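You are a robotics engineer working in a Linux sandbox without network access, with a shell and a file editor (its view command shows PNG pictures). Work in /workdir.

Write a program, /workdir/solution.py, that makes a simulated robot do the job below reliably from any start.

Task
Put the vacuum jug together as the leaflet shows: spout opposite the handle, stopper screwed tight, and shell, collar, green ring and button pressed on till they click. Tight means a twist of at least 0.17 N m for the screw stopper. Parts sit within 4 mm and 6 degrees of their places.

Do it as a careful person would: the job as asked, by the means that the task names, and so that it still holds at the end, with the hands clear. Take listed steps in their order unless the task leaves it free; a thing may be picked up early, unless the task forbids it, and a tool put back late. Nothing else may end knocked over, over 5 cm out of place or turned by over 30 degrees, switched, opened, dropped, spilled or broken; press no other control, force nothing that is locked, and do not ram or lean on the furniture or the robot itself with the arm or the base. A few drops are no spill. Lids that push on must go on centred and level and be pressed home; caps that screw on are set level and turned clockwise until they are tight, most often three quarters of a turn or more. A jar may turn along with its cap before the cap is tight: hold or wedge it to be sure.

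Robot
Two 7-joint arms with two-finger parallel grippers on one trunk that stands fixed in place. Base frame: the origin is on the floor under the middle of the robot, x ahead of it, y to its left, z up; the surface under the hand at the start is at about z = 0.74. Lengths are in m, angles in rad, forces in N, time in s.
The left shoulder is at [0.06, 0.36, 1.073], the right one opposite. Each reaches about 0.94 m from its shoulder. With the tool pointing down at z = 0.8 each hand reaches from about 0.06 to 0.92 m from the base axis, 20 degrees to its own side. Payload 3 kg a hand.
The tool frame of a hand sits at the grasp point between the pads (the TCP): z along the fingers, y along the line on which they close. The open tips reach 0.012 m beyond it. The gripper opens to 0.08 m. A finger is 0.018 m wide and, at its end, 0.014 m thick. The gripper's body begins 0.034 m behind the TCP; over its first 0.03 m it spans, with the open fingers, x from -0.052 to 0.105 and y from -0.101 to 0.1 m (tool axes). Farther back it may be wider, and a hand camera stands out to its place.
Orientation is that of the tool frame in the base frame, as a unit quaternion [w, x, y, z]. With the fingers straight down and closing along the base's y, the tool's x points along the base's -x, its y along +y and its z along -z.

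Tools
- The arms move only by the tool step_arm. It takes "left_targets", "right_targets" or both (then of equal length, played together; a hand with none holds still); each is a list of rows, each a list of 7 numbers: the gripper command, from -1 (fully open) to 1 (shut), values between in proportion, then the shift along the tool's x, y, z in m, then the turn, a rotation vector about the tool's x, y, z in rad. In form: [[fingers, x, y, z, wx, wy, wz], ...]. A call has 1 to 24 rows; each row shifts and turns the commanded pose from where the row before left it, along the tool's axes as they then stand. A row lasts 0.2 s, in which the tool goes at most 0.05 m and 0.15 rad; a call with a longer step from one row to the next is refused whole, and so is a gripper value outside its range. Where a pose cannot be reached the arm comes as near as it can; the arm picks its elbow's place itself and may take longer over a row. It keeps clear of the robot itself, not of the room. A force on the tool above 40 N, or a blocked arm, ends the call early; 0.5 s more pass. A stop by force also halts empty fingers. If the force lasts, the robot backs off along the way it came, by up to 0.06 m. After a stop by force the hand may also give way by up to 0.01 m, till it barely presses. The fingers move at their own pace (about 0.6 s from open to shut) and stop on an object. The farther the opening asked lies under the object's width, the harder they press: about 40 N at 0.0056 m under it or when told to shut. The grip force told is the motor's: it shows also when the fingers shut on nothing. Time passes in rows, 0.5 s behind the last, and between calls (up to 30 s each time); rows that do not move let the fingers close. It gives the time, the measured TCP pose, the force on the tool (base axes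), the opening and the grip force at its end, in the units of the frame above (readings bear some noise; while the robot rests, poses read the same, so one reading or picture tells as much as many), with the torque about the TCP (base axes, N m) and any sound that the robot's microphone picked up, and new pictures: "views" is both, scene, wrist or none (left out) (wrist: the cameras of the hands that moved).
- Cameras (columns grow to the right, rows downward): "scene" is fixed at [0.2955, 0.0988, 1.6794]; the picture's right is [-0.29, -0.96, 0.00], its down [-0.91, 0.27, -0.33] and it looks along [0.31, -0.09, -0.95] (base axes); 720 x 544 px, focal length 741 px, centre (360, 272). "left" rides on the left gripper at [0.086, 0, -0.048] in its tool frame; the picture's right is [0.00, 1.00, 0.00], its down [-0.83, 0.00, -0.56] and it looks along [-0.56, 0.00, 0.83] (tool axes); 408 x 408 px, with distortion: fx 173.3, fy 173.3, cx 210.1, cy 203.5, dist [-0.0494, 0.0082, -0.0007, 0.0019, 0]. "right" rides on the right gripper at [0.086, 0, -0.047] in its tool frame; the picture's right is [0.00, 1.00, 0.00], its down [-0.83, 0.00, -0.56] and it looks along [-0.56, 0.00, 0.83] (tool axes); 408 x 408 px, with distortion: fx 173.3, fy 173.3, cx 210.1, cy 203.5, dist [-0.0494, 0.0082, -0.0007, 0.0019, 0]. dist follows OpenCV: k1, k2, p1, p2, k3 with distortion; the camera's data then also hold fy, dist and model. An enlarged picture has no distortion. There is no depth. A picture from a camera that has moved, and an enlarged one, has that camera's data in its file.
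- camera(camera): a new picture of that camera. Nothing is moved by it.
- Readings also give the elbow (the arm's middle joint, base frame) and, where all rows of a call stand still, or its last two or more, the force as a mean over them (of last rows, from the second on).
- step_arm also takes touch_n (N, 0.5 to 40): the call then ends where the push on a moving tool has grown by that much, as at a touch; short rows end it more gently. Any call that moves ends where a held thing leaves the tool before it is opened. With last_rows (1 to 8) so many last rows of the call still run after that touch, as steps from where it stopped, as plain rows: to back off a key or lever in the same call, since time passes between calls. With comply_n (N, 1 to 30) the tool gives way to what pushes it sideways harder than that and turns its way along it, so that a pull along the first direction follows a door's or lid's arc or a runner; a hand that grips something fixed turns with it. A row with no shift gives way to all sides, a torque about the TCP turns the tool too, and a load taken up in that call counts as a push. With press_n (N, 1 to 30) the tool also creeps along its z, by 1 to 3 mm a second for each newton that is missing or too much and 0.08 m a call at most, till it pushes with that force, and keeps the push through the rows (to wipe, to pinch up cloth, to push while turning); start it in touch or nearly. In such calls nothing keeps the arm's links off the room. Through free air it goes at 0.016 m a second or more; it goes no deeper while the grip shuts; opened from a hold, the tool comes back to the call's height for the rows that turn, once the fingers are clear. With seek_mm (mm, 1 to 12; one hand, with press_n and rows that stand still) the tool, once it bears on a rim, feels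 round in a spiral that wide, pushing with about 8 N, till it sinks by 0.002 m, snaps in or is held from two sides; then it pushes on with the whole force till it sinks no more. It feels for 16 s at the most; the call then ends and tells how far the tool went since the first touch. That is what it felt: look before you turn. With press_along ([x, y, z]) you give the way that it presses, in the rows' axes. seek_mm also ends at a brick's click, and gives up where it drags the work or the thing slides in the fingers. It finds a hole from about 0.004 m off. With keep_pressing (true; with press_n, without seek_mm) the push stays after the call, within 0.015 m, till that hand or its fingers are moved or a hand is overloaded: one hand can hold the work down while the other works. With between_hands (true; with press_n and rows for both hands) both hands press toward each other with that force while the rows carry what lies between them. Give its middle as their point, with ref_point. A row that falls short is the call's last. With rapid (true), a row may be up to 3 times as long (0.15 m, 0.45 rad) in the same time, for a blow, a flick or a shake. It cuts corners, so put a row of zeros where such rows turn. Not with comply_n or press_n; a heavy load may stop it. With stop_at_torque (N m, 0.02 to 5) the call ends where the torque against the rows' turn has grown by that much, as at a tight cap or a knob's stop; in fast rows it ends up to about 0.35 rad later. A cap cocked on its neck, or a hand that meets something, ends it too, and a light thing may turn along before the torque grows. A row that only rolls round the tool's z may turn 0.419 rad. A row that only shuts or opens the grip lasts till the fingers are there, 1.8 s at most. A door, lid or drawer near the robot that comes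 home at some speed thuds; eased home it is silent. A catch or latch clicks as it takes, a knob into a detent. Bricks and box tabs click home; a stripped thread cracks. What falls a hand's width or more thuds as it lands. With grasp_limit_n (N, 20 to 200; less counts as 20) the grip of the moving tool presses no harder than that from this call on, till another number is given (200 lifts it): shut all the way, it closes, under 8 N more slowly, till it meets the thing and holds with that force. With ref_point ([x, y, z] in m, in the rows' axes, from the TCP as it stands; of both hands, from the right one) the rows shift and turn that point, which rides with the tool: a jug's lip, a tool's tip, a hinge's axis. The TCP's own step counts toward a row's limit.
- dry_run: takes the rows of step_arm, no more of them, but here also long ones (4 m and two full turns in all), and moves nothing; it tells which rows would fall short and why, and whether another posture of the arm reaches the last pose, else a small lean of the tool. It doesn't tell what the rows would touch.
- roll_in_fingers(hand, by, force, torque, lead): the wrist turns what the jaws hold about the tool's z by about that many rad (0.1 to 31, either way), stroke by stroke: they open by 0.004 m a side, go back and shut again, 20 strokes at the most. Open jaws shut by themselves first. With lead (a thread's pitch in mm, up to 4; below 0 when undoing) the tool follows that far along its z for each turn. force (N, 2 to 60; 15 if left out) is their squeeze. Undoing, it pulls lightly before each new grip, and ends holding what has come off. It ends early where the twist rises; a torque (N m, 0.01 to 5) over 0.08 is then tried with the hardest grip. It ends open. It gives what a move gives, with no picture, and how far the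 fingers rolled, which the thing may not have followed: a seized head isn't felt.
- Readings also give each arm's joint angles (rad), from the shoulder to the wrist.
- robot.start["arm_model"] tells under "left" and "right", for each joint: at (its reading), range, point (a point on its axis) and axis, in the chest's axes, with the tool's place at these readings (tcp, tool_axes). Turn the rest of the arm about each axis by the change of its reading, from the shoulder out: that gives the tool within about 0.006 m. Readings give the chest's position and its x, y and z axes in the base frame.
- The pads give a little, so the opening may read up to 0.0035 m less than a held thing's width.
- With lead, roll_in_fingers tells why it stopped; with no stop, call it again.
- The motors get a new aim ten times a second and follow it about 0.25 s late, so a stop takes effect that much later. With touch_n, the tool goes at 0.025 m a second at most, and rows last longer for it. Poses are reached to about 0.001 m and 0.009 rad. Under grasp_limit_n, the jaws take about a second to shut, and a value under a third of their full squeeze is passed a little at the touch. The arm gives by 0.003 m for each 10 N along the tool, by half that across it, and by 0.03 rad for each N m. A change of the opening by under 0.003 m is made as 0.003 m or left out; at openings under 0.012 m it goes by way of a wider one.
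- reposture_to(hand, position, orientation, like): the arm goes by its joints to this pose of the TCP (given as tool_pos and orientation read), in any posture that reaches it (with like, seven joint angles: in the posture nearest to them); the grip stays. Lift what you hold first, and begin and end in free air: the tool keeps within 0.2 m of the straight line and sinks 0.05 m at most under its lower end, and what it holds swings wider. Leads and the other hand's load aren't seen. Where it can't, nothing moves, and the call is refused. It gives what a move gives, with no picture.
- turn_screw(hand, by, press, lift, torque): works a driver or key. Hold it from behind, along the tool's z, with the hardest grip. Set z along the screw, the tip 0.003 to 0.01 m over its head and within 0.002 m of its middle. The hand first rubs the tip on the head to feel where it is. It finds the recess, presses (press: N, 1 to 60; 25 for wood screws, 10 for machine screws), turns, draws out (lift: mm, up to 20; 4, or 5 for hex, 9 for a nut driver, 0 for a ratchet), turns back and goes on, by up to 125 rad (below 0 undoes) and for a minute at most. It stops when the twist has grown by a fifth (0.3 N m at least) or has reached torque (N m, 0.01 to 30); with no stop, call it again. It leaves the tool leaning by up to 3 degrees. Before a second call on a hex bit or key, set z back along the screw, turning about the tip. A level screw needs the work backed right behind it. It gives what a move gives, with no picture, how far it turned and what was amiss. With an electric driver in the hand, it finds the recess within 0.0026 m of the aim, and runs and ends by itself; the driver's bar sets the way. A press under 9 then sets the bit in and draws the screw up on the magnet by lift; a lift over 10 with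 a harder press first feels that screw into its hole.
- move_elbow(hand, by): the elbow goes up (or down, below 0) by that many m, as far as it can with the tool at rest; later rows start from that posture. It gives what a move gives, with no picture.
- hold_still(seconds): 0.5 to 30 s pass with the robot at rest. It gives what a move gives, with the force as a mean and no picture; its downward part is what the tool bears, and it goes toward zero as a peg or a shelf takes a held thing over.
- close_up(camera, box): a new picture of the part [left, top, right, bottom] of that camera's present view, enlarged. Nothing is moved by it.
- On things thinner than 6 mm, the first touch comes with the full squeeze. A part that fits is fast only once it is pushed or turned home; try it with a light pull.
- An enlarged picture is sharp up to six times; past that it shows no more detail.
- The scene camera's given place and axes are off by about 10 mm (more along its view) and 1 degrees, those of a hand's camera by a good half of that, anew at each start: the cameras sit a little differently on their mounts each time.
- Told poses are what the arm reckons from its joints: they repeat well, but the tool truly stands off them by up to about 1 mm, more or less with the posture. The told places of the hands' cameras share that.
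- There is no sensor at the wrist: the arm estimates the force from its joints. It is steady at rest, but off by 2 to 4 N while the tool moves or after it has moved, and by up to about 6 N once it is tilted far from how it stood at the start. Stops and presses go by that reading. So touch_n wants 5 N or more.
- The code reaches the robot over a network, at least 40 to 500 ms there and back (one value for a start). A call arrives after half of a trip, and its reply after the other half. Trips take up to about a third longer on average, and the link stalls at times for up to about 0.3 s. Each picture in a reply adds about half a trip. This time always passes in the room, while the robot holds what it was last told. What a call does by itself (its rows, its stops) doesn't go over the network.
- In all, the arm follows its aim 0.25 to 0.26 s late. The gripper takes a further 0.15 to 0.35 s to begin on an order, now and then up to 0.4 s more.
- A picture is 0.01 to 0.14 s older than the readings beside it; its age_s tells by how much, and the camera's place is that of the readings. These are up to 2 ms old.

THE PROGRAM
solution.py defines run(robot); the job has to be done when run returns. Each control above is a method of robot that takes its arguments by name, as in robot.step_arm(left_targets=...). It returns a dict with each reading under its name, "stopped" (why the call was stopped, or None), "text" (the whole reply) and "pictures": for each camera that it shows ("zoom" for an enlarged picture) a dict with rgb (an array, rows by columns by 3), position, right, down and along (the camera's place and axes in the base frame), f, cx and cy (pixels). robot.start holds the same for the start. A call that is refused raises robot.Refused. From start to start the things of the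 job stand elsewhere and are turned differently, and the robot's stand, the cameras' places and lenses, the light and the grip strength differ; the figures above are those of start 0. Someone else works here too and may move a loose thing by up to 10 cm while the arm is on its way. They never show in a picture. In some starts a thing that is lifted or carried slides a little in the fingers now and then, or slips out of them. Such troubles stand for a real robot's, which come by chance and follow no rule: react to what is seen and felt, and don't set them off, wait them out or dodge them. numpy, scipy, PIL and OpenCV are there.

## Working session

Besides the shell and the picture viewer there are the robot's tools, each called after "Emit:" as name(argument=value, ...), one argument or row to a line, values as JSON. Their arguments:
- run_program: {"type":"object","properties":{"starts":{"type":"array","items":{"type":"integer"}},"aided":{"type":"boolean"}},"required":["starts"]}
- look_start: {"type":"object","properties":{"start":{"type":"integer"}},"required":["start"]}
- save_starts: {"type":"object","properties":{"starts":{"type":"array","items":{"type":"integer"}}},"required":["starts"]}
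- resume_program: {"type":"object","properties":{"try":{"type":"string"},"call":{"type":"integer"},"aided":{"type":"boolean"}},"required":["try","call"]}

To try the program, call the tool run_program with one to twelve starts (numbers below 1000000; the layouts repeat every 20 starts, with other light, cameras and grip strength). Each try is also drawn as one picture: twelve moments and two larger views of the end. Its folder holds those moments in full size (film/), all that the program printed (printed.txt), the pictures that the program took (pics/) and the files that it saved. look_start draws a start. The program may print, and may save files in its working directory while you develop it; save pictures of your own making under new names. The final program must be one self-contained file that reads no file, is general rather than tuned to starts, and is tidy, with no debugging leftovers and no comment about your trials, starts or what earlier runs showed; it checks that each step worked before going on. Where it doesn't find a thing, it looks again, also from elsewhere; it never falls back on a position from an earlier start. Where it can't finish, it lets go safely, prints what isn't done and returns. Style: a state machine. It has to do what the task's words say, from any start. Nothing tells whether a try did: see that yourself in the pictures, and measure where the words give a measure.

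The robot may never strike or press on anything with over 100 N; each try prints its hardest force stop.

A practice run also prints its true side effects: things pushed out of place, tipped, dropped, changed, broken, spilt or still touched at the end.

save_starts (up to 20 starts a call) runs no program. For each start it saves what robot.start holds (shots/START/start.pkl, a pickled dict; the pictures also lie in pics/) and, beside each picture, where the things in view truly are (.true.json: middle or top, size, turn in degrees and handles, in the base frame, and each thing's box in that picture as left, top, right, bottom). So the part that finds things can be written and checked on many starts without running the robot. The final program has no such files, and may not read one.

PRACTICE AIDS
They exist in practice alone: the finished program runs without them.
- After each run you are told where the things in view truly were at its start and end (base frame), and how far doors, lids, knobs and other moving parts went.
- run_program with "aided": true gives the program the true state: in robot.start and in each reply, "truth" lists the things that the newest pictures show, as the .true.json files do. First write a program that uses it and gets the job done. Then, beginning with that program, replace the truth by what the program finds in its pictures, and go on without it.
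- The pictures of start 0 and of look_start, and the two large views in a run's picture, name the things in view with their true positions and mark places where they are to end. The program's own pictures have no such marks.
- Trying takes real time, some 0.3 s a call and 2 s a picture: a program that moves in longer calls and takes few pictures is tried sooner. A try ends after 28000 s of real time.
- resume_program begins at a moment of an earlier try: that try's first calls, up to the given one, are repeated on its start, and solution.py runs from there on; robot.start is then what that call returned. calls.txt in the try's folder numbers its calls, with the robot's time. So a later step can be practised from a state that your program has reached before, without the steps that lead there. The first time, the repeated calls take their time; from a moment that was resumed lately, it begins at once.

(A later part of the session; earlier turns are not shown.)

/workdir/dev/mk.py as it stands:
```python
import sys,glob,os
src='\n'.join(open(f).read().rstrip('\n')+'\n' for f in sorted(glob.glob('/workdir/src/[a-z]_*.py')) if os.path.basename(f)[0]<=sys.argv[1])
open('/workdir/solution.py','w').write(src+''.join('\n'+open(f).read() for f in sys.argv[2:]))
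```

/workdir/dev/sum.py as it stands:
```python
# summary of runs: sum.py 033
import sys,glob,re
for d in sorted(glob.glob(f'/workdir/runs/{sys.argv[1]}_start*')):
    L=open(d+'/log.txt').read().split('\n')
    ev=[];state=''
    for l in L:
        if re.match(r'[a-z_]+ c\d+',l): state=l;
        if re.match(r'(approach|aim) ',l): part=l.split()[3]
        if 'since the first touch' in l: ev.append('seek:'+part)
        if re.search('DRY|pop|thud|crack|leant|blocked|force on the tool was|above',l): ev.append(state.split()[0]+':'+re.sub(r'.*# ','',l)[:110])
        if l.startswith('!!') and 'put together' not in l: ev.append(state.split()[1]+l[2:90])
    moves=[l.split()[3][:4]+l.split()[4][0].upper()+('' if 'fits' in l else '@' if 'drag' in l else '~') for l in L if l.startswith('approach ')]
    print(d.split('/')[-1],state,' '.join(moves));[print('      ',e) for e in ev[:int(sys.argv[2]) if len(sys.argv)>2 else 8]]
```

```bash
cd /workdir; cat dev/x31.py; echo ------; cat dev/xl2.py; echo -----; cat dev/xl3.py; echo; cat src/b_shapes.py
```

```text
def tip(j,r,name,lean,h):
    w=j.world
    for _ in range(3):
        w.margin=SAFE;j.move=next(w.relocations(name))
        try: j.approach();j.pick();break
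        except Trouble as e: print(e);until(j,j.recover);settle_all(j)
    arm=j.arm;obs=w.obstacles();best=None;tree=cKDTree(obs[:,:2])
    for x in np.arange(.3,.62,.04):
        for y in np.arange(-.5,.3,.04):
            spot=np.array([x,y,TABLE_Z]);free=min(tree.query(spot[:2]+[0,-arm.sign*.03])[0],w.table.margin(spot))
            hi=tool_down(spot+.36*UP,-arm.sign*np.pi/2);tool=Pose(spot+h*UP,turn([-arm.sign*lean,0,0])@hi.R)
            if y*arm.sign<.15 and arm.reaches(hi) and (best is None or free>best[0]) and all(clearance(arm,tool.raised(z),.08,obs)>.02 for z in (0,.05,.1)): best=free,hi,tool
    _,hi,tool=best
    j.travel(hi);arm.move(Pose(hi.p,tool.R));arm.move(tool)
    arm.part=None;arm.grip(.08);arm.move(Pose(hi.p,tool.R));arm.move(hi);arm.raise_elbow();j.park(arm)
    r.hold_still(seconds=3);t=truth(r,name);print('tipped',name,r.n,lean,h,tool.p,t and {k:t[k] for k in('centre','yaw','tilt')})
    refind(j,r,name);put_right(j,r,name)
def run(robot):
    r=Spy(robot);j=Job(r);w=j.world
    try:
        until(j,j.survey);dump(j)
        for f,*a in ((tip,'liner',1.25,.12),(tip,'stopper',1.45,.1),(tip,'collar',1.45,.1),(tip,'cushion',1.5,.1),(tip,'ring',1.5,.1)):
            try: f(j,r,*a)
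            except Exception as e: print('failed',a,repr(e));j.troubles=0;until(j,j.recover)
        j.troubles=0;j.run()
    finally: pickle.dump(_views,open('views.pkl','wb'));pickle.dump(_joints,open('joints.pkl','wb'))
------
LONG={'foot':'jug foot','cushion':'liner cushion','liner':'mirrored flask liner','seal':'neck seal','basket':'tea leaf basket','shell':'steel jug shell','collar':'spout collar','stopper':'screw stopper','ring':'marker ring','button':'pouring button'}
def truth(r,name):
    o=r.camera(camera='scene');T=o['truth'];T=T['things'] if isinstance(T,dict) and 'things' in T else T
    if isinstance(T,dict): T=[t for v in T.values() for t in (v['things'] if isinstance(v,dict) else v)]
    return next((t for t in T if t['name']==LONG[name]),None)
def drop(j,r,name,spot,lean,h):
    w=j.world
    j.move=w.transfer(ASIDE,name,[l for l in next(filter(None,([l for l in w.picks(name,x,ROOMY) if l[0] is j.arms[1]] for x in LEANS)),[])],any_way_round(Pose(np.r_[spot,TABLE_Z])),ROOMY)
    j.approach();j.pick();arm=j.arm
    b=np.pi/2;hi=tool_down(np.r_[spot,TABLE_Z+.36],b);tool=Pose(np.r_[spot,TABLE_Z+h],turn([lean,0,0])@hi.R)
    j.travel(hi);arm.play(arm.rows([Pose(hi.p,tool.R),tool],.045)[:24]);arm.play([arm.row()]*2)
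    arm.part=None;arm.grip(.08);arm.play(arm.rows([Pose(hi.p,arm.pose.R),hi],.045)[:24]);arm.raise_elbow();j.park(arm)
    r.hold_still(seconds=3);t=truth(r,name);print(name,r.n,lean,h,spot,t and {k:t[k] for k in('centre','yaw','tilt','foot_top_z')})
    if t: w.parts[name]=upright(np.r_[t['centre'][:2],TABLE_Z])
-----

MOST_TIME=9000
def until(j,state,stop=('choose','finish')):
    while state and state.__name__ not in stop:
        try: state=state()
        except (Trouble,j.robot.Refused) as t: print(state.__name__,t);j.troubles+=1;state=j.recover
        if j.troubles>3: j.troubles=0;raise SystemError('too many')
def settle_all(j):
    while j.doubtful: until(j,j.examine)
def put_right(j,r,name):
    w=j.world
    for _ in range(4):
        if w.parts[name].tilt<.05: break
        w.margin=SAFE;j.move=next(w.relocations(name),None)
        if not j.move: w.margin=TIGHT;j.move=next(w.relocations(name),None)
        if not j.move: print('no move',name);break
        until(j,j.approach);settle_all(j);t=truth(r,name);print('truth',name,t and (t['centre'],t['yaw'],t['tilt']))
def refind(j,r,name):
    w=j.world;keep={k:p for k,p in w.parts.items() if k!=name and p.tilt>.5 and k!='shell'}
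    j.upset[name]=[];j.move=None
    until(j,j.survey)
    for k,p in keep.items(): w.parts[k]=p;j.upset.pop(k,None)
    settle_all(j);dump(j);print('dumped',r.n,name,w.parts[name].tilt)
def cycle(j,r,name,spot,lean,h):
    j.world.margin=SAFE;drop(j,r,name,spot,lean,h);refind(j,r,name);put_right(j,r,name)
_m=Job.measure
def pretend(name):
    def measure(s,sh,g,*a):
        if g.tilt<3: return _m(s,sh,g,*a)
        p=_m(s,sh,upright(g.p).at_height(TABLE_Z),*a);return p and Pose(p.at_height(g.p[2]).p,g.R)
    Job.measure=measure
def goto_inverted(j,r,name):
    w=j.world;pretend(name)
    try:
        for _ in range(3):
            t=truth(r,name)
            if t is None: j.park(j.arms[0]);j.park(j.arms[1]);t=truth(r,name)
            w.margin=SAFE;w.parts[name]=resting(name,np.array(t['centre']),0,np.pi);j.move=next(w.relocations(name))
            try: j.approach();return
            except Trouble as e: print(e);j.park(j.arm)
    finally: Job.measure=_m
def invert(j,r,name,grasp):
    w=j.world;old=STEPS[name];c=Job.measure_hold
    goto_inverted(j,r,name)
    STEPS[name]=old._replace(grasp=grasp);Job.measure_hold=lambda s:True
    try: until(j,j.pick)
    finally: STEPS[name]=old;Job.measure_hold=c
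    t=truth(r,name);print('inverted',name,t and (t['centre'],t['yaw'],t['tilt']))
    j.upset[name]=[];settle_all(j);dump(j);print('dumped',r.n,name,w.parts[name].tilt);put_right(j,r,name)


# ---------------------------------------------------------------- the parts

def line(a, b, spacing):
    count = int(np.linalg.norm(b - a) / spacing)
    return a + (np.arange(count)[:, None] + 0.5) / max(count, 1) * (b - a)


def straight(a, b, spacing):
    """Points and tangents of a straight edge."""
    points = line(a, b, spacing)
    return points, np.tile(unit(b - a), (len(points), 1))


def circle(r, z, spacing):
    """Points and tangents of a level circle."""
    around = angles(max(8, int(2 * np.pi * r / spacing)))
    c, s = np.cos(around), np.sin(around)
    return np.c_[r * c, r * s, z + 0 * c], np.c_[-s, c, 0 * c]


class Shape:
    """A solid of revolution, perhaps with a handle or a spout.

    outline: the closed section, anticlockwise in (radius, height).
    rims: the circles of the outline that show as edges.
    bends: smooth circles of it, which show only against the background.
    rods: (from, to, radius) of what stands out from the side; a bare edge has radius 0.
    """
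    CELL = 0.25 * MM

    def __init__(self, outline, rims, bends=(), rods=()):
        self.outline = np.array(outline) * MM
        self.rims = np.array(rims) * MM
        self.bends = [outline.index(bend) for bend in bends]
        self.rods = [(np.array(a) * MM, np.array(b) * MM, r * MM) for a, b, r in rods]
        self.radius, self.height = self.outline.max(0)
        self.span = np.hypot(self.radius, self.height / 2)
        self.middle = self.height / 2 * UP
        solid = np.zeros((int(self.height / self.CELL) + 5, int(self.radius / self.CELL) + 4), np.uint8)
        cv2.fillPoly(solid, [np.round(self.outline / self.CELL + [0, 2]).astype(np.int32)], 1)
        self.solid = cv2.erode(solid, np.ones((3, 3), np.uint8)).astype(bool)
        self.hull = np.vstack([circle(r, z, 6 * MM)[0] for r, z in self.outline])
        skin = [point for a, b in zip(self.outline, self.outline[1:]) if b[1] >= a[1] for point in line(a, b, 12 * MM)]
        self.cloud = np.vstack([self.hull, *(circle(r, z, 7 * MM)[0] for r, z in skin),
                                *(line(a, b, 7 * MM) + r * side for a, b, r in self.rods
                                  for side in np.vstack([np.eye(3), -np.eye(3)]))])
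        self.zone, self.body = (-1.0, 1.0), True

    def round_part(self, low=-MM, high=None):
        """The same shape, of which only the round body between two heights counts."""
        part, high = copy.copy(self), high or self.height + MM
        part.zone, part.middle, part.rods = (low, high), (low + high) / 2 * UP, []
        part.hull = self.hull[(self.hull[:, 2] >= low) & (self.hull[:, 2] <= high)]
        return part

    def rods_alone(self, count=None):
        part = copy.copy(self)
        part.body, part.rods = False, self.rods[:count]
        return part

    @property
    def extent(self):
        return self.cloud if self.rods else self.hull

    def hidden(self, points, eye):
        steps = np.r_[0.6, 1.1, np.arange(1.8, 2 * self.span / MM, 1.3)] * MM
        rays = points[:, None] + unit(eye - points)[:, None] * steps[:, None]
        rows = np.clip(rays[..., 2] / self.CELL + 2.5, 0, self.solid.shape[0] - 1).astype(int)
        cols = np.hypot(rays[..., 0], rays[..., 1]) / self.CELL + 0.5
        return self.solid[rows, np.minimum(cols, self.solid.shape[1] - 1).astype(int)].any(1)

    def body_edges(self, eye, spacing):
        lines = [circle(r, z, spacing) for r, z in self.rims]
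        for i in self.bends:
            points, tangents = circle(*self.outline[i], spacing)
            out = np.cross(tangents, UP)
            front = [((dz * out - dr * UP) * (eye - points)).sum(1) > 0
                     for dr, dz in np.diff(self.outline[i - 1:i + 2], axis=0)]
            lines.append((points[front[0] != front[1]], tangents[front[0] != front[1]]))
        for (r0, z0), (r1, z1) in zip(self.outline, np.roll(self.outline, -1, 0)):
            if z1 - z0 < 4 * MM or r0 == r1 == 0:
                continue
            cosine = (r0 + (r1 - r0) / (z1 - z0) * (eye[2] - z0)) / max(np.hypot(*eye[:2]), 1e-6)
            if abs(cosine) < 0.98:
                for side in (-1, 1):
                    out = heading(bearing(eye) + side * np.arccos(cosine))
                    lines.append(straight(*[r0 * out + z0 * UP, r1 * out + z1 * UP][::side], spacing))
        return lines

    def edges(self, eye, spacing):
        """Points, tangents and edge numbers of what an eye (own frame) sees of the shape."""
        lines = self.body_edges(eye, spacing) if self.body else []
        for a, b, r in self.rods:
            out = r * unit(np.cross(b - a, eye - a))
            lines.append(straight(a + out, b + out, spacing))
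            if r:
                lines.append(straight(b - out, a - out, spacing))
        points, tangents = (np.vstack(part) for part in zip(*lines))
        numbers = np.concatenate([np.full(len(edge[0]), i) for i, edge in enumerate(lines)])
        seen = (points[:, 2] >= self.zone[0]) & (points[:, 2] <= self.zone[1])
        seen[seen] = ~self.hidden(points[seen], eye)
        return points[seen], tangents[seen], numbers[seen]


HANDLE = [(-53, 0, 128), (-81, 0, 127), (-90, 0, 118), (-93, 0, 85), (-87, 0, 47), (-77, 0, 39), (-53, 0, 36)]
SPOUT = [(27.5, -12.6, 46.8), (50.2, -4.0, 47.8), (50.2, 4.0, 47.8), (27.5, 12.6, 46.8)]

SHAPES = {
    "foot": Shape(
        [(0, 0), (52.5, 0), (52.5, 17), (48, 17), (48, 32.8), (47.1, 34), (45.7, 34), (45.7, 5),
         (25.6, 5), (25.6, 11), (23.3, 11), (22.3, 10), (22.3, 5), (0, 5)],
        [(52.5, 0), (52.5, 17), (47.1, 34), (45.7, 34), (25.6, 11), (23.3, 11), (22.3, 5)]),
    "cushion": Shape(
        [(0, 0), (20.8, 0), (21.6, 1), (21.6, 15), (20.8, 16), (0, 16)],
        [(21.6, 1), (20.8, 16)], [(21.6, 15)]),
    "liner": Shape(
        [(0, 0), (39, 0), (43, 5), (43, 111), (40, 120), (33, 131), (22, 142), (22, 164), (18, 164),
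         (18, 140), (40, 112), (40, 6), (0, 6)],
        [(43, 5), (22, 142), (22, 164), (18, 164)], [(43, 111), (40, 120), (33, 131)]),
    "shell": Shape(
        [(52.5, 0), (52.5, 126), (45, 143), (26, 154), (26, 167), (25, 168), (22.8, 168),
         (22.8, 151), (42, 140), (48.5, 125), (48.5, 0)],
        [(52.5, 0), (48.5, 0), (26, 167), (25, 168), (22.8, 168)],
        [(52.5, 126), (45, 143)], [(a, b, 7.5) for a, b in zip(HANDLE, HANDLE[1:])]),
    "seal": Shape(
        [(14.5, 0), (17.3, 0), (17.3, 6), (24.6, 6), (24.6, 13), (23.7, 14), (14.5, 14)],
        [(14.5, 0), (17.3, 0), (24.6, 6), (24.6, 13), (23.7, 14), (14.5, 14)]),
    "collar": Shape(
        [(26.6, 0), (30, 0), (30, 45.5), (28.7, 47), (21.4, 47), (20.2, 45.9), (20.2, 25), (26.6, 25)],
        [(26.6, 0), (30, 0), (28.7, 47), (21.4, 47), (20.2, 45.9), (20.2, 25)],
        [(30, 45.5)], [(a, b, 0) for a, b in zip(SPOUT, SPOUT[1:])]),
    "basket": Shape(
        [(0, 0), (11.5, 0), (14, 3), (14, 50), (19.25, 50), (19.25, 53), (4, 53), (4, 81.5), (2.8, 83), (0, 83)],
        [(14, 3), (19.25, 50), (19.25, 53), (2.8, 83)]),
    "stopper": Shape(
        [(7, 0), (18, 0), (19.2, 1.5), (19.2, 18.5), (25.2, 18.5), (25.2, 35), (24, 36), (16, 36),
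         (16, 43), (15.1, 44), (9.55, 44), (9.55, 34), (0, 34), (0, 20), (7, 20)],
        [(19.2, 1.5), (25.2, 18.5), (24, 36), (16, 36), (16, 43), (15.1, 44), (9.55, 44)]),
    "ring": Shape(
        [(16.5, 0), (23.5, 0), (23.5, 9.5), (22.1, 11), (16.5, 11)],
        [(23.5, 0), (16.5, 0), (23.5, 9.5), (22.1, 11), (16.5, 11)]),
    "button": Shape(
        [(0, 0), (8, 0), (9, 1.2), (9, 9.2), (14, 9.2), (14, 19), (8, 21), (0, 21.6)],
        [(9, 1.2), (14, 9.2), (14, 19)]),
}

# What is measured of a part from close by: while it is loose, and once it is in the jug.
CLOSE = {name: shape.round_part({"liner": 0.145, "shell": 0.155}.get(name, -MM)) for name, shape in SHAPES.items()}
FITTED = {**CLOSE, **{name: SHAPES[name].round_part(low) for name, low in
                      [("cushion", 0.008), ("seal", 0.005), ("basket", 0.052), ("stopper", 0.03), ("ring", 0.005)]}}
POINTERS = {"shell": SHAPES["shell"].rods_alone(1), "collar": SHAPES["collar"].rods_alone()}
SKIRT = SHAPES["shell"].round_part(high=0.05)
SEAL_BORE = SHAPES["seal"].round_part()
SEAL_BORE.rims = np.array([(14.5, 14), (14.5, 0)]) * MM

LEAFLET_CORNERS = [(0, -210, 0), (0, 210, 0), (134, 210, 265), (134, -210, 265)]
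LEAFLET = Shape([(0, 0), (1, 0), (1, 1), (0, 1)], [],
                rods=[(LEAFLET_CORNERS[i - 1], LEAFLET_CORNERS[i], 0) for i in range(4)])
LEAFLET.hull = np.array(LEAFLET_CORNERS + [(193, -210, 0), (193, 210, 0)]) * MM
LEAFLET.cloud = np.vstack([line(point, point + [0, 0.42, 0], 0.012) for point in line(*LEAFLET.hull[[0, 3]], 0.012)])


def top(name, pose):
    return pose.place(SHAPES[name].height * UP)


def summit(name, pose):
    """The higher end of a part's axis."""
    return max(pose.p, top(name, pose), key=lambda point: point[2])


def gap_under(name, pose):
    return pose.place(SHAPES[name].hull)[:, 2].min() - TABLE_Z


def on_table(name, pose):
    return pose.raised(-gap_under(name, pose))
```

```bash
cd /workdir; sed -i "s/for f,\*a in ((tip,'liner'.*/for f,*a in ((tip,'stopper',1.45,.125),(tip,'collar',1.45,.125),(tip,'seal',1.5,.125),(tip,'cushion',1.5,.125),(tip,'ring',1.5,.125),(tip,'button',1.5,.125)):/" dev/x31.py; sed -i "s/w.picks(name,x,ROOMY)/w.picks(ASIDE,name,x,ROOMY)/; s/j.move=w.transfer/j.move=w.transfer/" dev/xl2.py; python3 dev/mk.py h dev/spy.py dev/xl2.py dev/xl3.py dev/x31.py
```

```text
(no output)
```

Emit:
run_program(
  starts=[166,167],
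  aided=true,
)

```text
start 166: the program ran to its end; ended at 1858 s after 1094 calls; force stops 0; side effects: none; picture: runs/077_start166/film.png
truly, at the start (base frame, m): jug foot middle [0.61, 0.05, 0.757], turned -64.0 degrees; liner cushion middle [0.751, -0.043, 0.748], turned -40.0 degrees; mirrored flask liner middle [0.652, 0.24, 0.822], turned 75.0 degrees; neck seal middle [0.429, 0.039, 0.747], turned -102.0 degrees; tea leaf basket middle [0.598, -0.243, 0.781], turned -118.0 degrees; steel jug shell middle [0.486, 0.23, 0.781], turned 161.0 degrees; spout collar middle [0.422, -0.082, 0.763], turned -68.0 degrees; screw stopper middle [0.516, -0.223, 0.762], turned -95.0 degrees; marker ring middle [0.716, -0.126, 0.745], turned 154.0 degrees; pouring button middle [0.626, -0.182, 0.751], turned -119.0 degrees; oval serving board middle [0.718, -0.46, 0.832], turned -90.0 degrees; oval serving board middle [0.776, -0.46, 0.832], turned -90.0 degrees; oval serving board middle [0.834, -0.46, 0.832], turned -90.0 degrees; board holder middle [0.804, -0.46, 0.777], turned -90.0 degrees; oval serving board middle [0.892, -0.46, 0.832], turned -90.0 degrees; jug leaflet middle [0.909, -0.035, 0.873], turned -91.0 degrees
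truly, at the end (base frame, m): jug foot middle [0.611, 0.05, 0.757], turned -127.0 degrees; steel jug shell middle [0.622, 0.072, 0.84], turned -118.0 degrees; spout collar middle [0.606, 0.042, 0.934], turned -118.0 degrees; screw stopper middle [0.611, 0.05, 0.96], turned 118.0 degrees; marker ring middle [0.611, 0.05, 0.98], turned -173.0 degrees; pouring button middle [0.611, 0.05, 0.984], turned 88.0 degrees
tipped stopper 90 1.45 0.125 [ 0.54 -0.02  0.86] {'centre': [0.537, -0.054, 0.762], 'yaw': 18.0, 'tilt': 180}
dumped 122 stopper 3.141592653589793
truth stopper ([0.464, -0.249, 0.762], 162.0, 0)
tipped collar 183 1.45 0.125 [ 0.5  -0.02  0.86] {'centre': [0.478, 0.025, 0.763], 'yaw': -95.0, 'tilt': 0}
dumped 213 collar 2.580956827951785e-08
tipped seal 232 1.5 0.125 [ 0.54 -0.14  0.86] {'centre': [0.57, -0.209, 0.764], 'yaw': -85.0, 'tilt': 90}
dumped 259 seal 1.5710000006794391
no move seal
tipped cushion 279 1.5 0.125 [ 0.42 -0.06  0.86] {'centre': [0.434, -0.067, 0.748], 'yaw': -131.0, 'tilt': 180}
dumped 307 cushion 0.0
tipped ring 327 1.5 0.125 [0.54 0.02 0.86] {'centre': [0.534, -0.012, 0.745], 'yaw': 153.0, 'tilt': 180}
dumped 356 ring 3.141592653589793
truth ring ([0.803, 0.292, 0.745], 167.0, 0)
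tipped button 416 1.5 0.125 [ 0.54 -0.14  0.86] {'centre': [0.538, -0.235, 0.751], 'yaw': 90.0, 'tilt': 180}
dumped 445 button 3.141592653589793
no move button
approach: the button is no longer where it was
The jug is put together.

start 167: the program crashed; ended at 1834 s after 735 calls; force stops 0; side effects: vj collar on the floor; vj ring on the floor; picture: runs/077_start167/film.png
truly, at the start (base frame, m): jug foot middle [0.544, -0.08, 0.757], turned -92.0 degrees; liner cushion middle [0.665, -0.046, 0.748], turned 47.0 degrees; mirrored flask liner middle [0.697, 0.121, 0.822], turned 76.0 degrees; neck seal middle [0.634, -0.286, 0.747], turned 93.0 degrees; tea leaf basket middle [0.728, -0.159, 0.781], turned 58.0 degrees; steel jug shell middle [0.487, 0.096, 0.781], turned -174.0 degrees; spout collar middle [0.415, -0.068, 0.763], turned -164.0 degrees; screw stopper middle [0.427, -0.263, 0.762], turned -179.0 degrees; marker ring middle [0.526, -0.419, 0.745], turned -52.0 degrees; pouring button middle [0.346, -0.233, 0.751], turned 55.0 degrees; oval serving board middle [0.668, -0.61, 0.832], turned -90.0 degrees; oval serving board middle [0.726, -0.61, 0.832], turned -90.0 degrees; jug leaflet middle [0.891, -0.134, 0.873], turned -86.0 degrees
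truly, at the end (base frame, m): jug foot middle [0.544, -0.08, 0.757], turned -92.0 degrees; liner cushion middle [0.631, -0.145, 0.748], turned -10.0 degrees; mirrored flask liner middle [0.697, 0.121, 0.822], turned 76.0 degrees; neck seal middle [0.421, -0.125, 0.747], turned -165.0 degrees; tea leaf basket middle [0.728, -0.159, 0.781], turned 58.0 degrees; steel jug shell middle [0.487, 0.096, 0.781], turned -174.0 degrees; screw stopper middle [0.481, -0.27, 0.762], turned -171.0 degrees; marker ring middle [0.23, 0.067, 0.005], turned -6.0 degrees; pouring button middle [0.346, -0.233, 0.751], turned 55.0 degrees
entre': [0.574, -0.697, 0.025], 'yaw': -38.0, 'tilt': 90}
examine what was taken for the collar is something else
examine what was taken for the collar is something else
examine what was taken for the collar is something else
examine what was taken for the collar is something else
failed ['collar', 1.45, 0.125] SystemError('too many')
tipped seal 342 1.5 0.125 [ 0.42 -0.1   0.86] {'centre': [0.421, -0.125, 0.747], 'yaw': -165.0, 'tilt': 180}
examine what was taken for the collar is something else
examine what was taken for the collar is something else
examine what was taken for the collar is something else
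examine what was taken for the collar is something else
failed ['seal', 1.5, 0.125] SystemError('too many')
tipped cushion 491 1.5 0.125 [ 0.58 -0.14  0.86] {'centre': [0.631, -0.145, 0.748], 'yaw': -10.0, 'tilt': 180}
dumped 532 cushion 0.0
tipped ring 554 1.5 0.125 [0.3  0.06 0.86] {'centre': [0.23, 0.067, 0.005], 'yaw': -6.0, 'tilt': 180}
locate the ring is not to be seen
locate the ring is not to be seen
locate the ring is not to be seen
locate the ring is not to be seen
failed ['ring', 1.5, 0.125] SystemError('too many')
locate the ring is not to be seen
locate the ring is not to be seen
locate the ring is not to be seen
locate the ring is not to be seen
Traceback (most recent call last):
  File "solution.py", line 2301, in run
    try: f(j,r,*a)
         ~^^^^^^^^
  File "solution.py", line 2295, in tip
    refind(j,r,name);put_right(j,r,name)
    ~~~~~~^^^^^^^^^^
  File "solution.py", line 2248, in refind
    until(j,j.survey)
    ~~~~~^^^^^^^^^^^^
  File "solution.py", line 2234, in until
    if j.troubles>3: j.troubles=0;raise SystemError('too many')
                                  ^^^^^^^^^^^^^^^^^^^^^^^^^^^^^
SystemError: too many

During handling of the above exception, another exception occurred:

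Traceback (most recent call last):
  File "solution.py", line 2302, in run
    except Exception as e: print('failed',a,repr(e));j.troubles=0;until(j,j.recover)
                                                                  ~~~~~^^^^^^^^^^^^^
  File "solution.py", line 2234, in until
    if j.troubles>3: j.troubles=0;raise SystemError('too many')
                                  ^^^^^^^^^^^^^^^^^^^^^^^^^^^^^
SystemError: too many
```

```bash
cd /workdir; python3 dev/sum.py 077 30 | head -30; grep -n "approach.*\(seal\|button\)" runs/077_start166/log.txt; awk '/approach c[0-9]* t[0-9]* seal/{c++} c>=2&&c<=2' runs/077_start166/log.txt | head -40 | cut -c1-180; awk '/approach c[0-9]* t[0-9]* button/{c++} c>=2' runs/077_start166/log.txt | head -70 | cut -c1-180
```

```text
077_start166 finish c1092 t1852 stopR~ stopR~ collR~ sealL~ cushR~ ringR~ ringR~ buttL~ baskR~ baskR~ sealR~ collR~ cushR lineL shelL~ shelL sealR~ sealR collR baskR stopR ringL buttR~ buttR buttR
       approach:85 ['heard: thud'] z124.9 F3.0 w79.4
       c68 tipped stopper 90 1.45 0.125 [ 0.54 -0.02  0.86] {'centre': [0.537, -0.054, 0.762], 'ya
       c114 dumped 122 stopper 3.141592653589793
       c147 truth stopper ([0.464, -0.249, 0.762], 162.0, 0)
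       c159 tipped collar 183 1.45 0.125 [ 0.5  -0.02  0.86] {'centre': [0.478, 0.025, 0.763], 'yaw
       c205 dumped 213 collar 2.580956827951785e-08
       approach:226 ['heard: thud'] z125.0 F-1.3 w80.1
       c213 tipped seal 232 1.5 0.125 [ 0.54 -0.14  0.86] {'centre': [0.57, -0.209, 0.764], 'yaw': 
       c252 dumped 259 seal 1.5710000006794391
       c252 no move seal
       approach:273 ['heard: thud'] z125.7 F3.2 w80.1
       c259 tipped cushion 279 1.5 0.125 [ 0.42 -0.06  0.86] {'centre': [0.434, -0.067, 0.748], 'ya
       c299 dumped 307 cushion 0.0
       approach:321 ['heard: thud'] z125.4 F3.5 w79.8
       c307 tipped ring 327 1.5 0.125 [0.54 0.02 0.86] {'centre': [0.534, -0.012, 0.745], 'yaw': 15
       c347 dumped 356 ring 3.141592653589793
       c381 truth ring ([0.803, 0.292, 0.745], 167.0, 0)
       approach:410 ['heard: thud'] z125.1 F0.3 w79.8
       c393 tipped button 416 1.5 0.125 [ 0.54 -0.14  0.86] {'centre': [0.538, -0.235, 0.751], 'yaw
       c438 dumped 445 button 3.141592653589793
       c438 no move button
       c1014 approach: the button is no longer where it was
077_start167 locate c735 t1834 stopR~ stopR~ collL~ sealR~ cushR~ ringR~
       c64 tipped stopper 88 1.45 0.125 [ 0.46 -0.14  0.86] {'centre': [0.459, -0.123, 0.766], 'ya
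       c115 dumped 123 stopper 1.231999999224504
       c142 truth stopper ([0.481, -0.27, 0.762], -171.0, 0)
       approach:169 ['heard: thud'] z124.7 F2.9 w79.5
       approach:170 ['heard: thud, thud'] z360.4 F0.2 w79.5
       c150 tipped collar 176 1.45 0.125 [ 0.42 -0.26  0.86] {'centre': [0.574, -0.697, 0.025], 'ya
49:approach c213 t437 seal left aside[ 0.5  -0.13] gap 10 lean 0.20
103:approach c393 t821 button left aside[ 0.68 -0.13] gap 15 lean 0.20
152:approach c521 t1071 seal right shift[ 0.6  -0.13] gap 16 lean 1.89
255:approach c704 t1315 seal right aside[ 0.46 -0.09] gap 22 lean 0.77
270:approach c732 t1363 seal right fits gap 30 lean 0.00
376:approach c975 t1670 button right aside[ 0.56 -0.15] gap 30 lean 3.14
393:approach c1014 t1737 button right fits gap 30 lean 0.00
395:!! approach: the button is no longer where it was
404:approach c1059 t1816 button right fits gap 30 lean 0.00
approach c521 t1071 seal right shift[ 0.6  -0.13] gap 16 lean 1.89
   measure seal [-0.4  0.1 -0. ] z24.6 tilt 1.571 q 0.70 0.78 0.60 0.77 0.68 v149
   descend 35.1 short -0.2 F1.7
   hold [0. 0. 0.] [0. 0. 0.] w35.3 q  v149
carry c532 t1096
set_aside c533 t1096 seal right shift[ 0.6  -0.13] gap 16 lean 1.88
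   hold [0. 0. 0.] [0. 0. 0.] w35.3 q  v149
      # 537 touch z28.6 F0.9 w35.7
      # 538 touch z28.2 F2.2 w35.7
   descend 20.0 short 5.8 F2.2
   letgo calls 2 w66.8 of 49.2
choose c540 t1110
examine c540 t1110
   stance seal tilt 1.57 q 0.89 [ 600.6 -133.5  764.6] yaw 65 v152
choose c548 t1119
approach c548 t1119 collar right aside[ 0.52 -0.41] gap 24 lean 0.00
   measure collar [ 2.5 -0.1 -1.3] z-1.3 tilt 0.000 q 0.84 0.84 0.58 0.84 0.74 v154
   yaw collar -95.3 d0.7 q 0.73 v155
   descend 35.1 short 0.1 F2.1
   hold [-0.  -0.4 -0.3] [1.1 0.6 0. ] w59.5 q 0.69 0.32 v156
carry c559 t1134
set_aside c560 t1134 collar right aside[ 0.52 -0.41] gap 30 lean 0.01
   hold [-0. -0.  0.] [-0.6  1.  -1.2] w59.5 q 0.68 0.55 v157
      # 565 touch z36.1 F1.2 w59.5
      # 566 touch z36.1 F1.1 w59.5
   descend 20.2 short 7.1 F1.1
   letgo calls 2 w66.5 of 60.0
   measure collar [-1.3 -0.4 -0. ] z-0.0 tilt 0.000 q 0.38 0.70 v158
choose c570 t1149
approach c570 t1149 cushion right fits gap 30 lean 0.00
   measure cushion [ 1.8 -0.3  0.6] z0.6 tilt 0.000 q 0.88 0.88 0.61 0.86 0.81 v160
   descend 35.1 short -0.7 F2.2
   hold [-0.   0.   0.1] [-0.  0.  0.] w40.6 q 0.45 v161
carry c580 t1161
aim c581 t1161 cushion right fits gap 30 lean 0.00
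   measure foot [ 1.5 -1.7  0.2] z0.2 tilt 0.000 q 0.86 0.86 0.75 0.86 0.69 v163
insert c585 t1166
   hold [-0.  0.  0.] [-0.  0.  0.] w40.6 q 0.45 v164
   hold [-0.  0.  0.] [0. 0. 0.] w40.6 q 0.41 v165
   hold [-0.  0. -0.] [-0.  0.  0.] w40.6 q 0.44 v166
approach c975 t1670 button right aside[ 0.56 -0.15] gap 30 lean 3.14
   measure button [ 0.1 -0.1  0.2] z21.8 tilt 3.142 q 0.96 0.96 0.81 0.96 0.76 v269
   descend 34.8 short -0.4 F1.1
   hold [-0.  -0.4 -0.2] [-0.8 -1.3  0. ] w26.6 q 0.70 v270
carry c988 t1688
hand_over c988 t1688
   hold [-0. -0. -0.] [-0.4 -0.7 -0. ] w26.6 q 0.71 v271
   hold [ 0.   0.2 -0.3] [ 3. 13. -0.] w26.6 q 0.37 0.55 v272
carry c1001 t1719
set_aside c1002 t1719 button left aside[ 0.56 -0.15] gap 30 lean 0.02
   hold [0.  0.  0.1] [-0.2 -5.6 -0. ] w26.6 q 0.60 v273
      # 1009 touch z22.9 F0.6 w26.6
      # 1010 touch z22.9 F1.0 w26.6
   descend 19.4 short 6.7 F1.0
   letgo calls 2 w34.7 of 28.0
   measure button [-0.4  1.1 -0. ] z-0.0 tilt 0.000 q 0.77 0.77 v274
choose c1014 t1737
approach c1014 t1737 button right fits gap 30 lean 0.00
   measure button None q 0.98 0.33 0.98 0.09 0.10 v276
!! approach: the button is no longer where it was
recover c1022 t1752
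survey c1025 t1756
locate c1048 t1789
    foot[610  51] cush[610  51] line[610  51] shel[610  51] seal[610  51] coll[610  51] bask[610  51] stop[610  51] ring[610  51] butt[534 -96]
choose c1048 t1789
examine c1048 t1789
   stance button tilt 0.00 q 0.93 [535.4 -95.1 750.8] yaw 0 v287
choose c1059 t1816
approach c1059 t1816 button right fits gap 30 lean 0.00
   measure button [ 0.3 -0.1  0.4] z0.4 tilt 0.000 q 0.98 0.98 0.85 0.98 0.81 v289
   descend 35.4 short 0.4 F0.1
   hold [ 0.  -0.4 -0.1] [-0.7 -0.3  0. ] w26.6 q 0.61 v290
carry c1070 t1830
aim c1071 t1830 button right fits gap 30 lean 0.00
   measure ring [ 1.8 -1.3 -0.3] z233.7 tilt 0.000 q 0.93 0.93 0.89 0.93 0.90 v292
insert c1075 t1836
   hold [ 0.  -0.   0.1] [ 2.2 -2.6  0. ] w26.6 q 0.59 v293
   hold [ 0. -0. -0.] [-0.2  2.8  0. ] w26.6 q 0.64 v294
   hold [0. 0. 0.] [-0.5  0.3 -0. ] w26.6 q 0.61 v295
   lined [ 0.2 -0.1  0.3] [ 2.6 -2.4]
   descend 13.2 short 1.8 F7.0
press c1083 t1844
      # 1085 ['heard: snap'] z257.4 F10.3 w26.6
   push 3 dz -1.0 1 F10.3
   letgo calls 2 w34.7 of 28.0
inspect c1088 t1849
   measure button [ 0.   0.1 -3.4] z232.6 tilt 0.005 q 0.87 0.87 0.85 0.85 0.92 v297
choose c1092 t1852
finish c1092 t1852
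!! The jug is put together.
```

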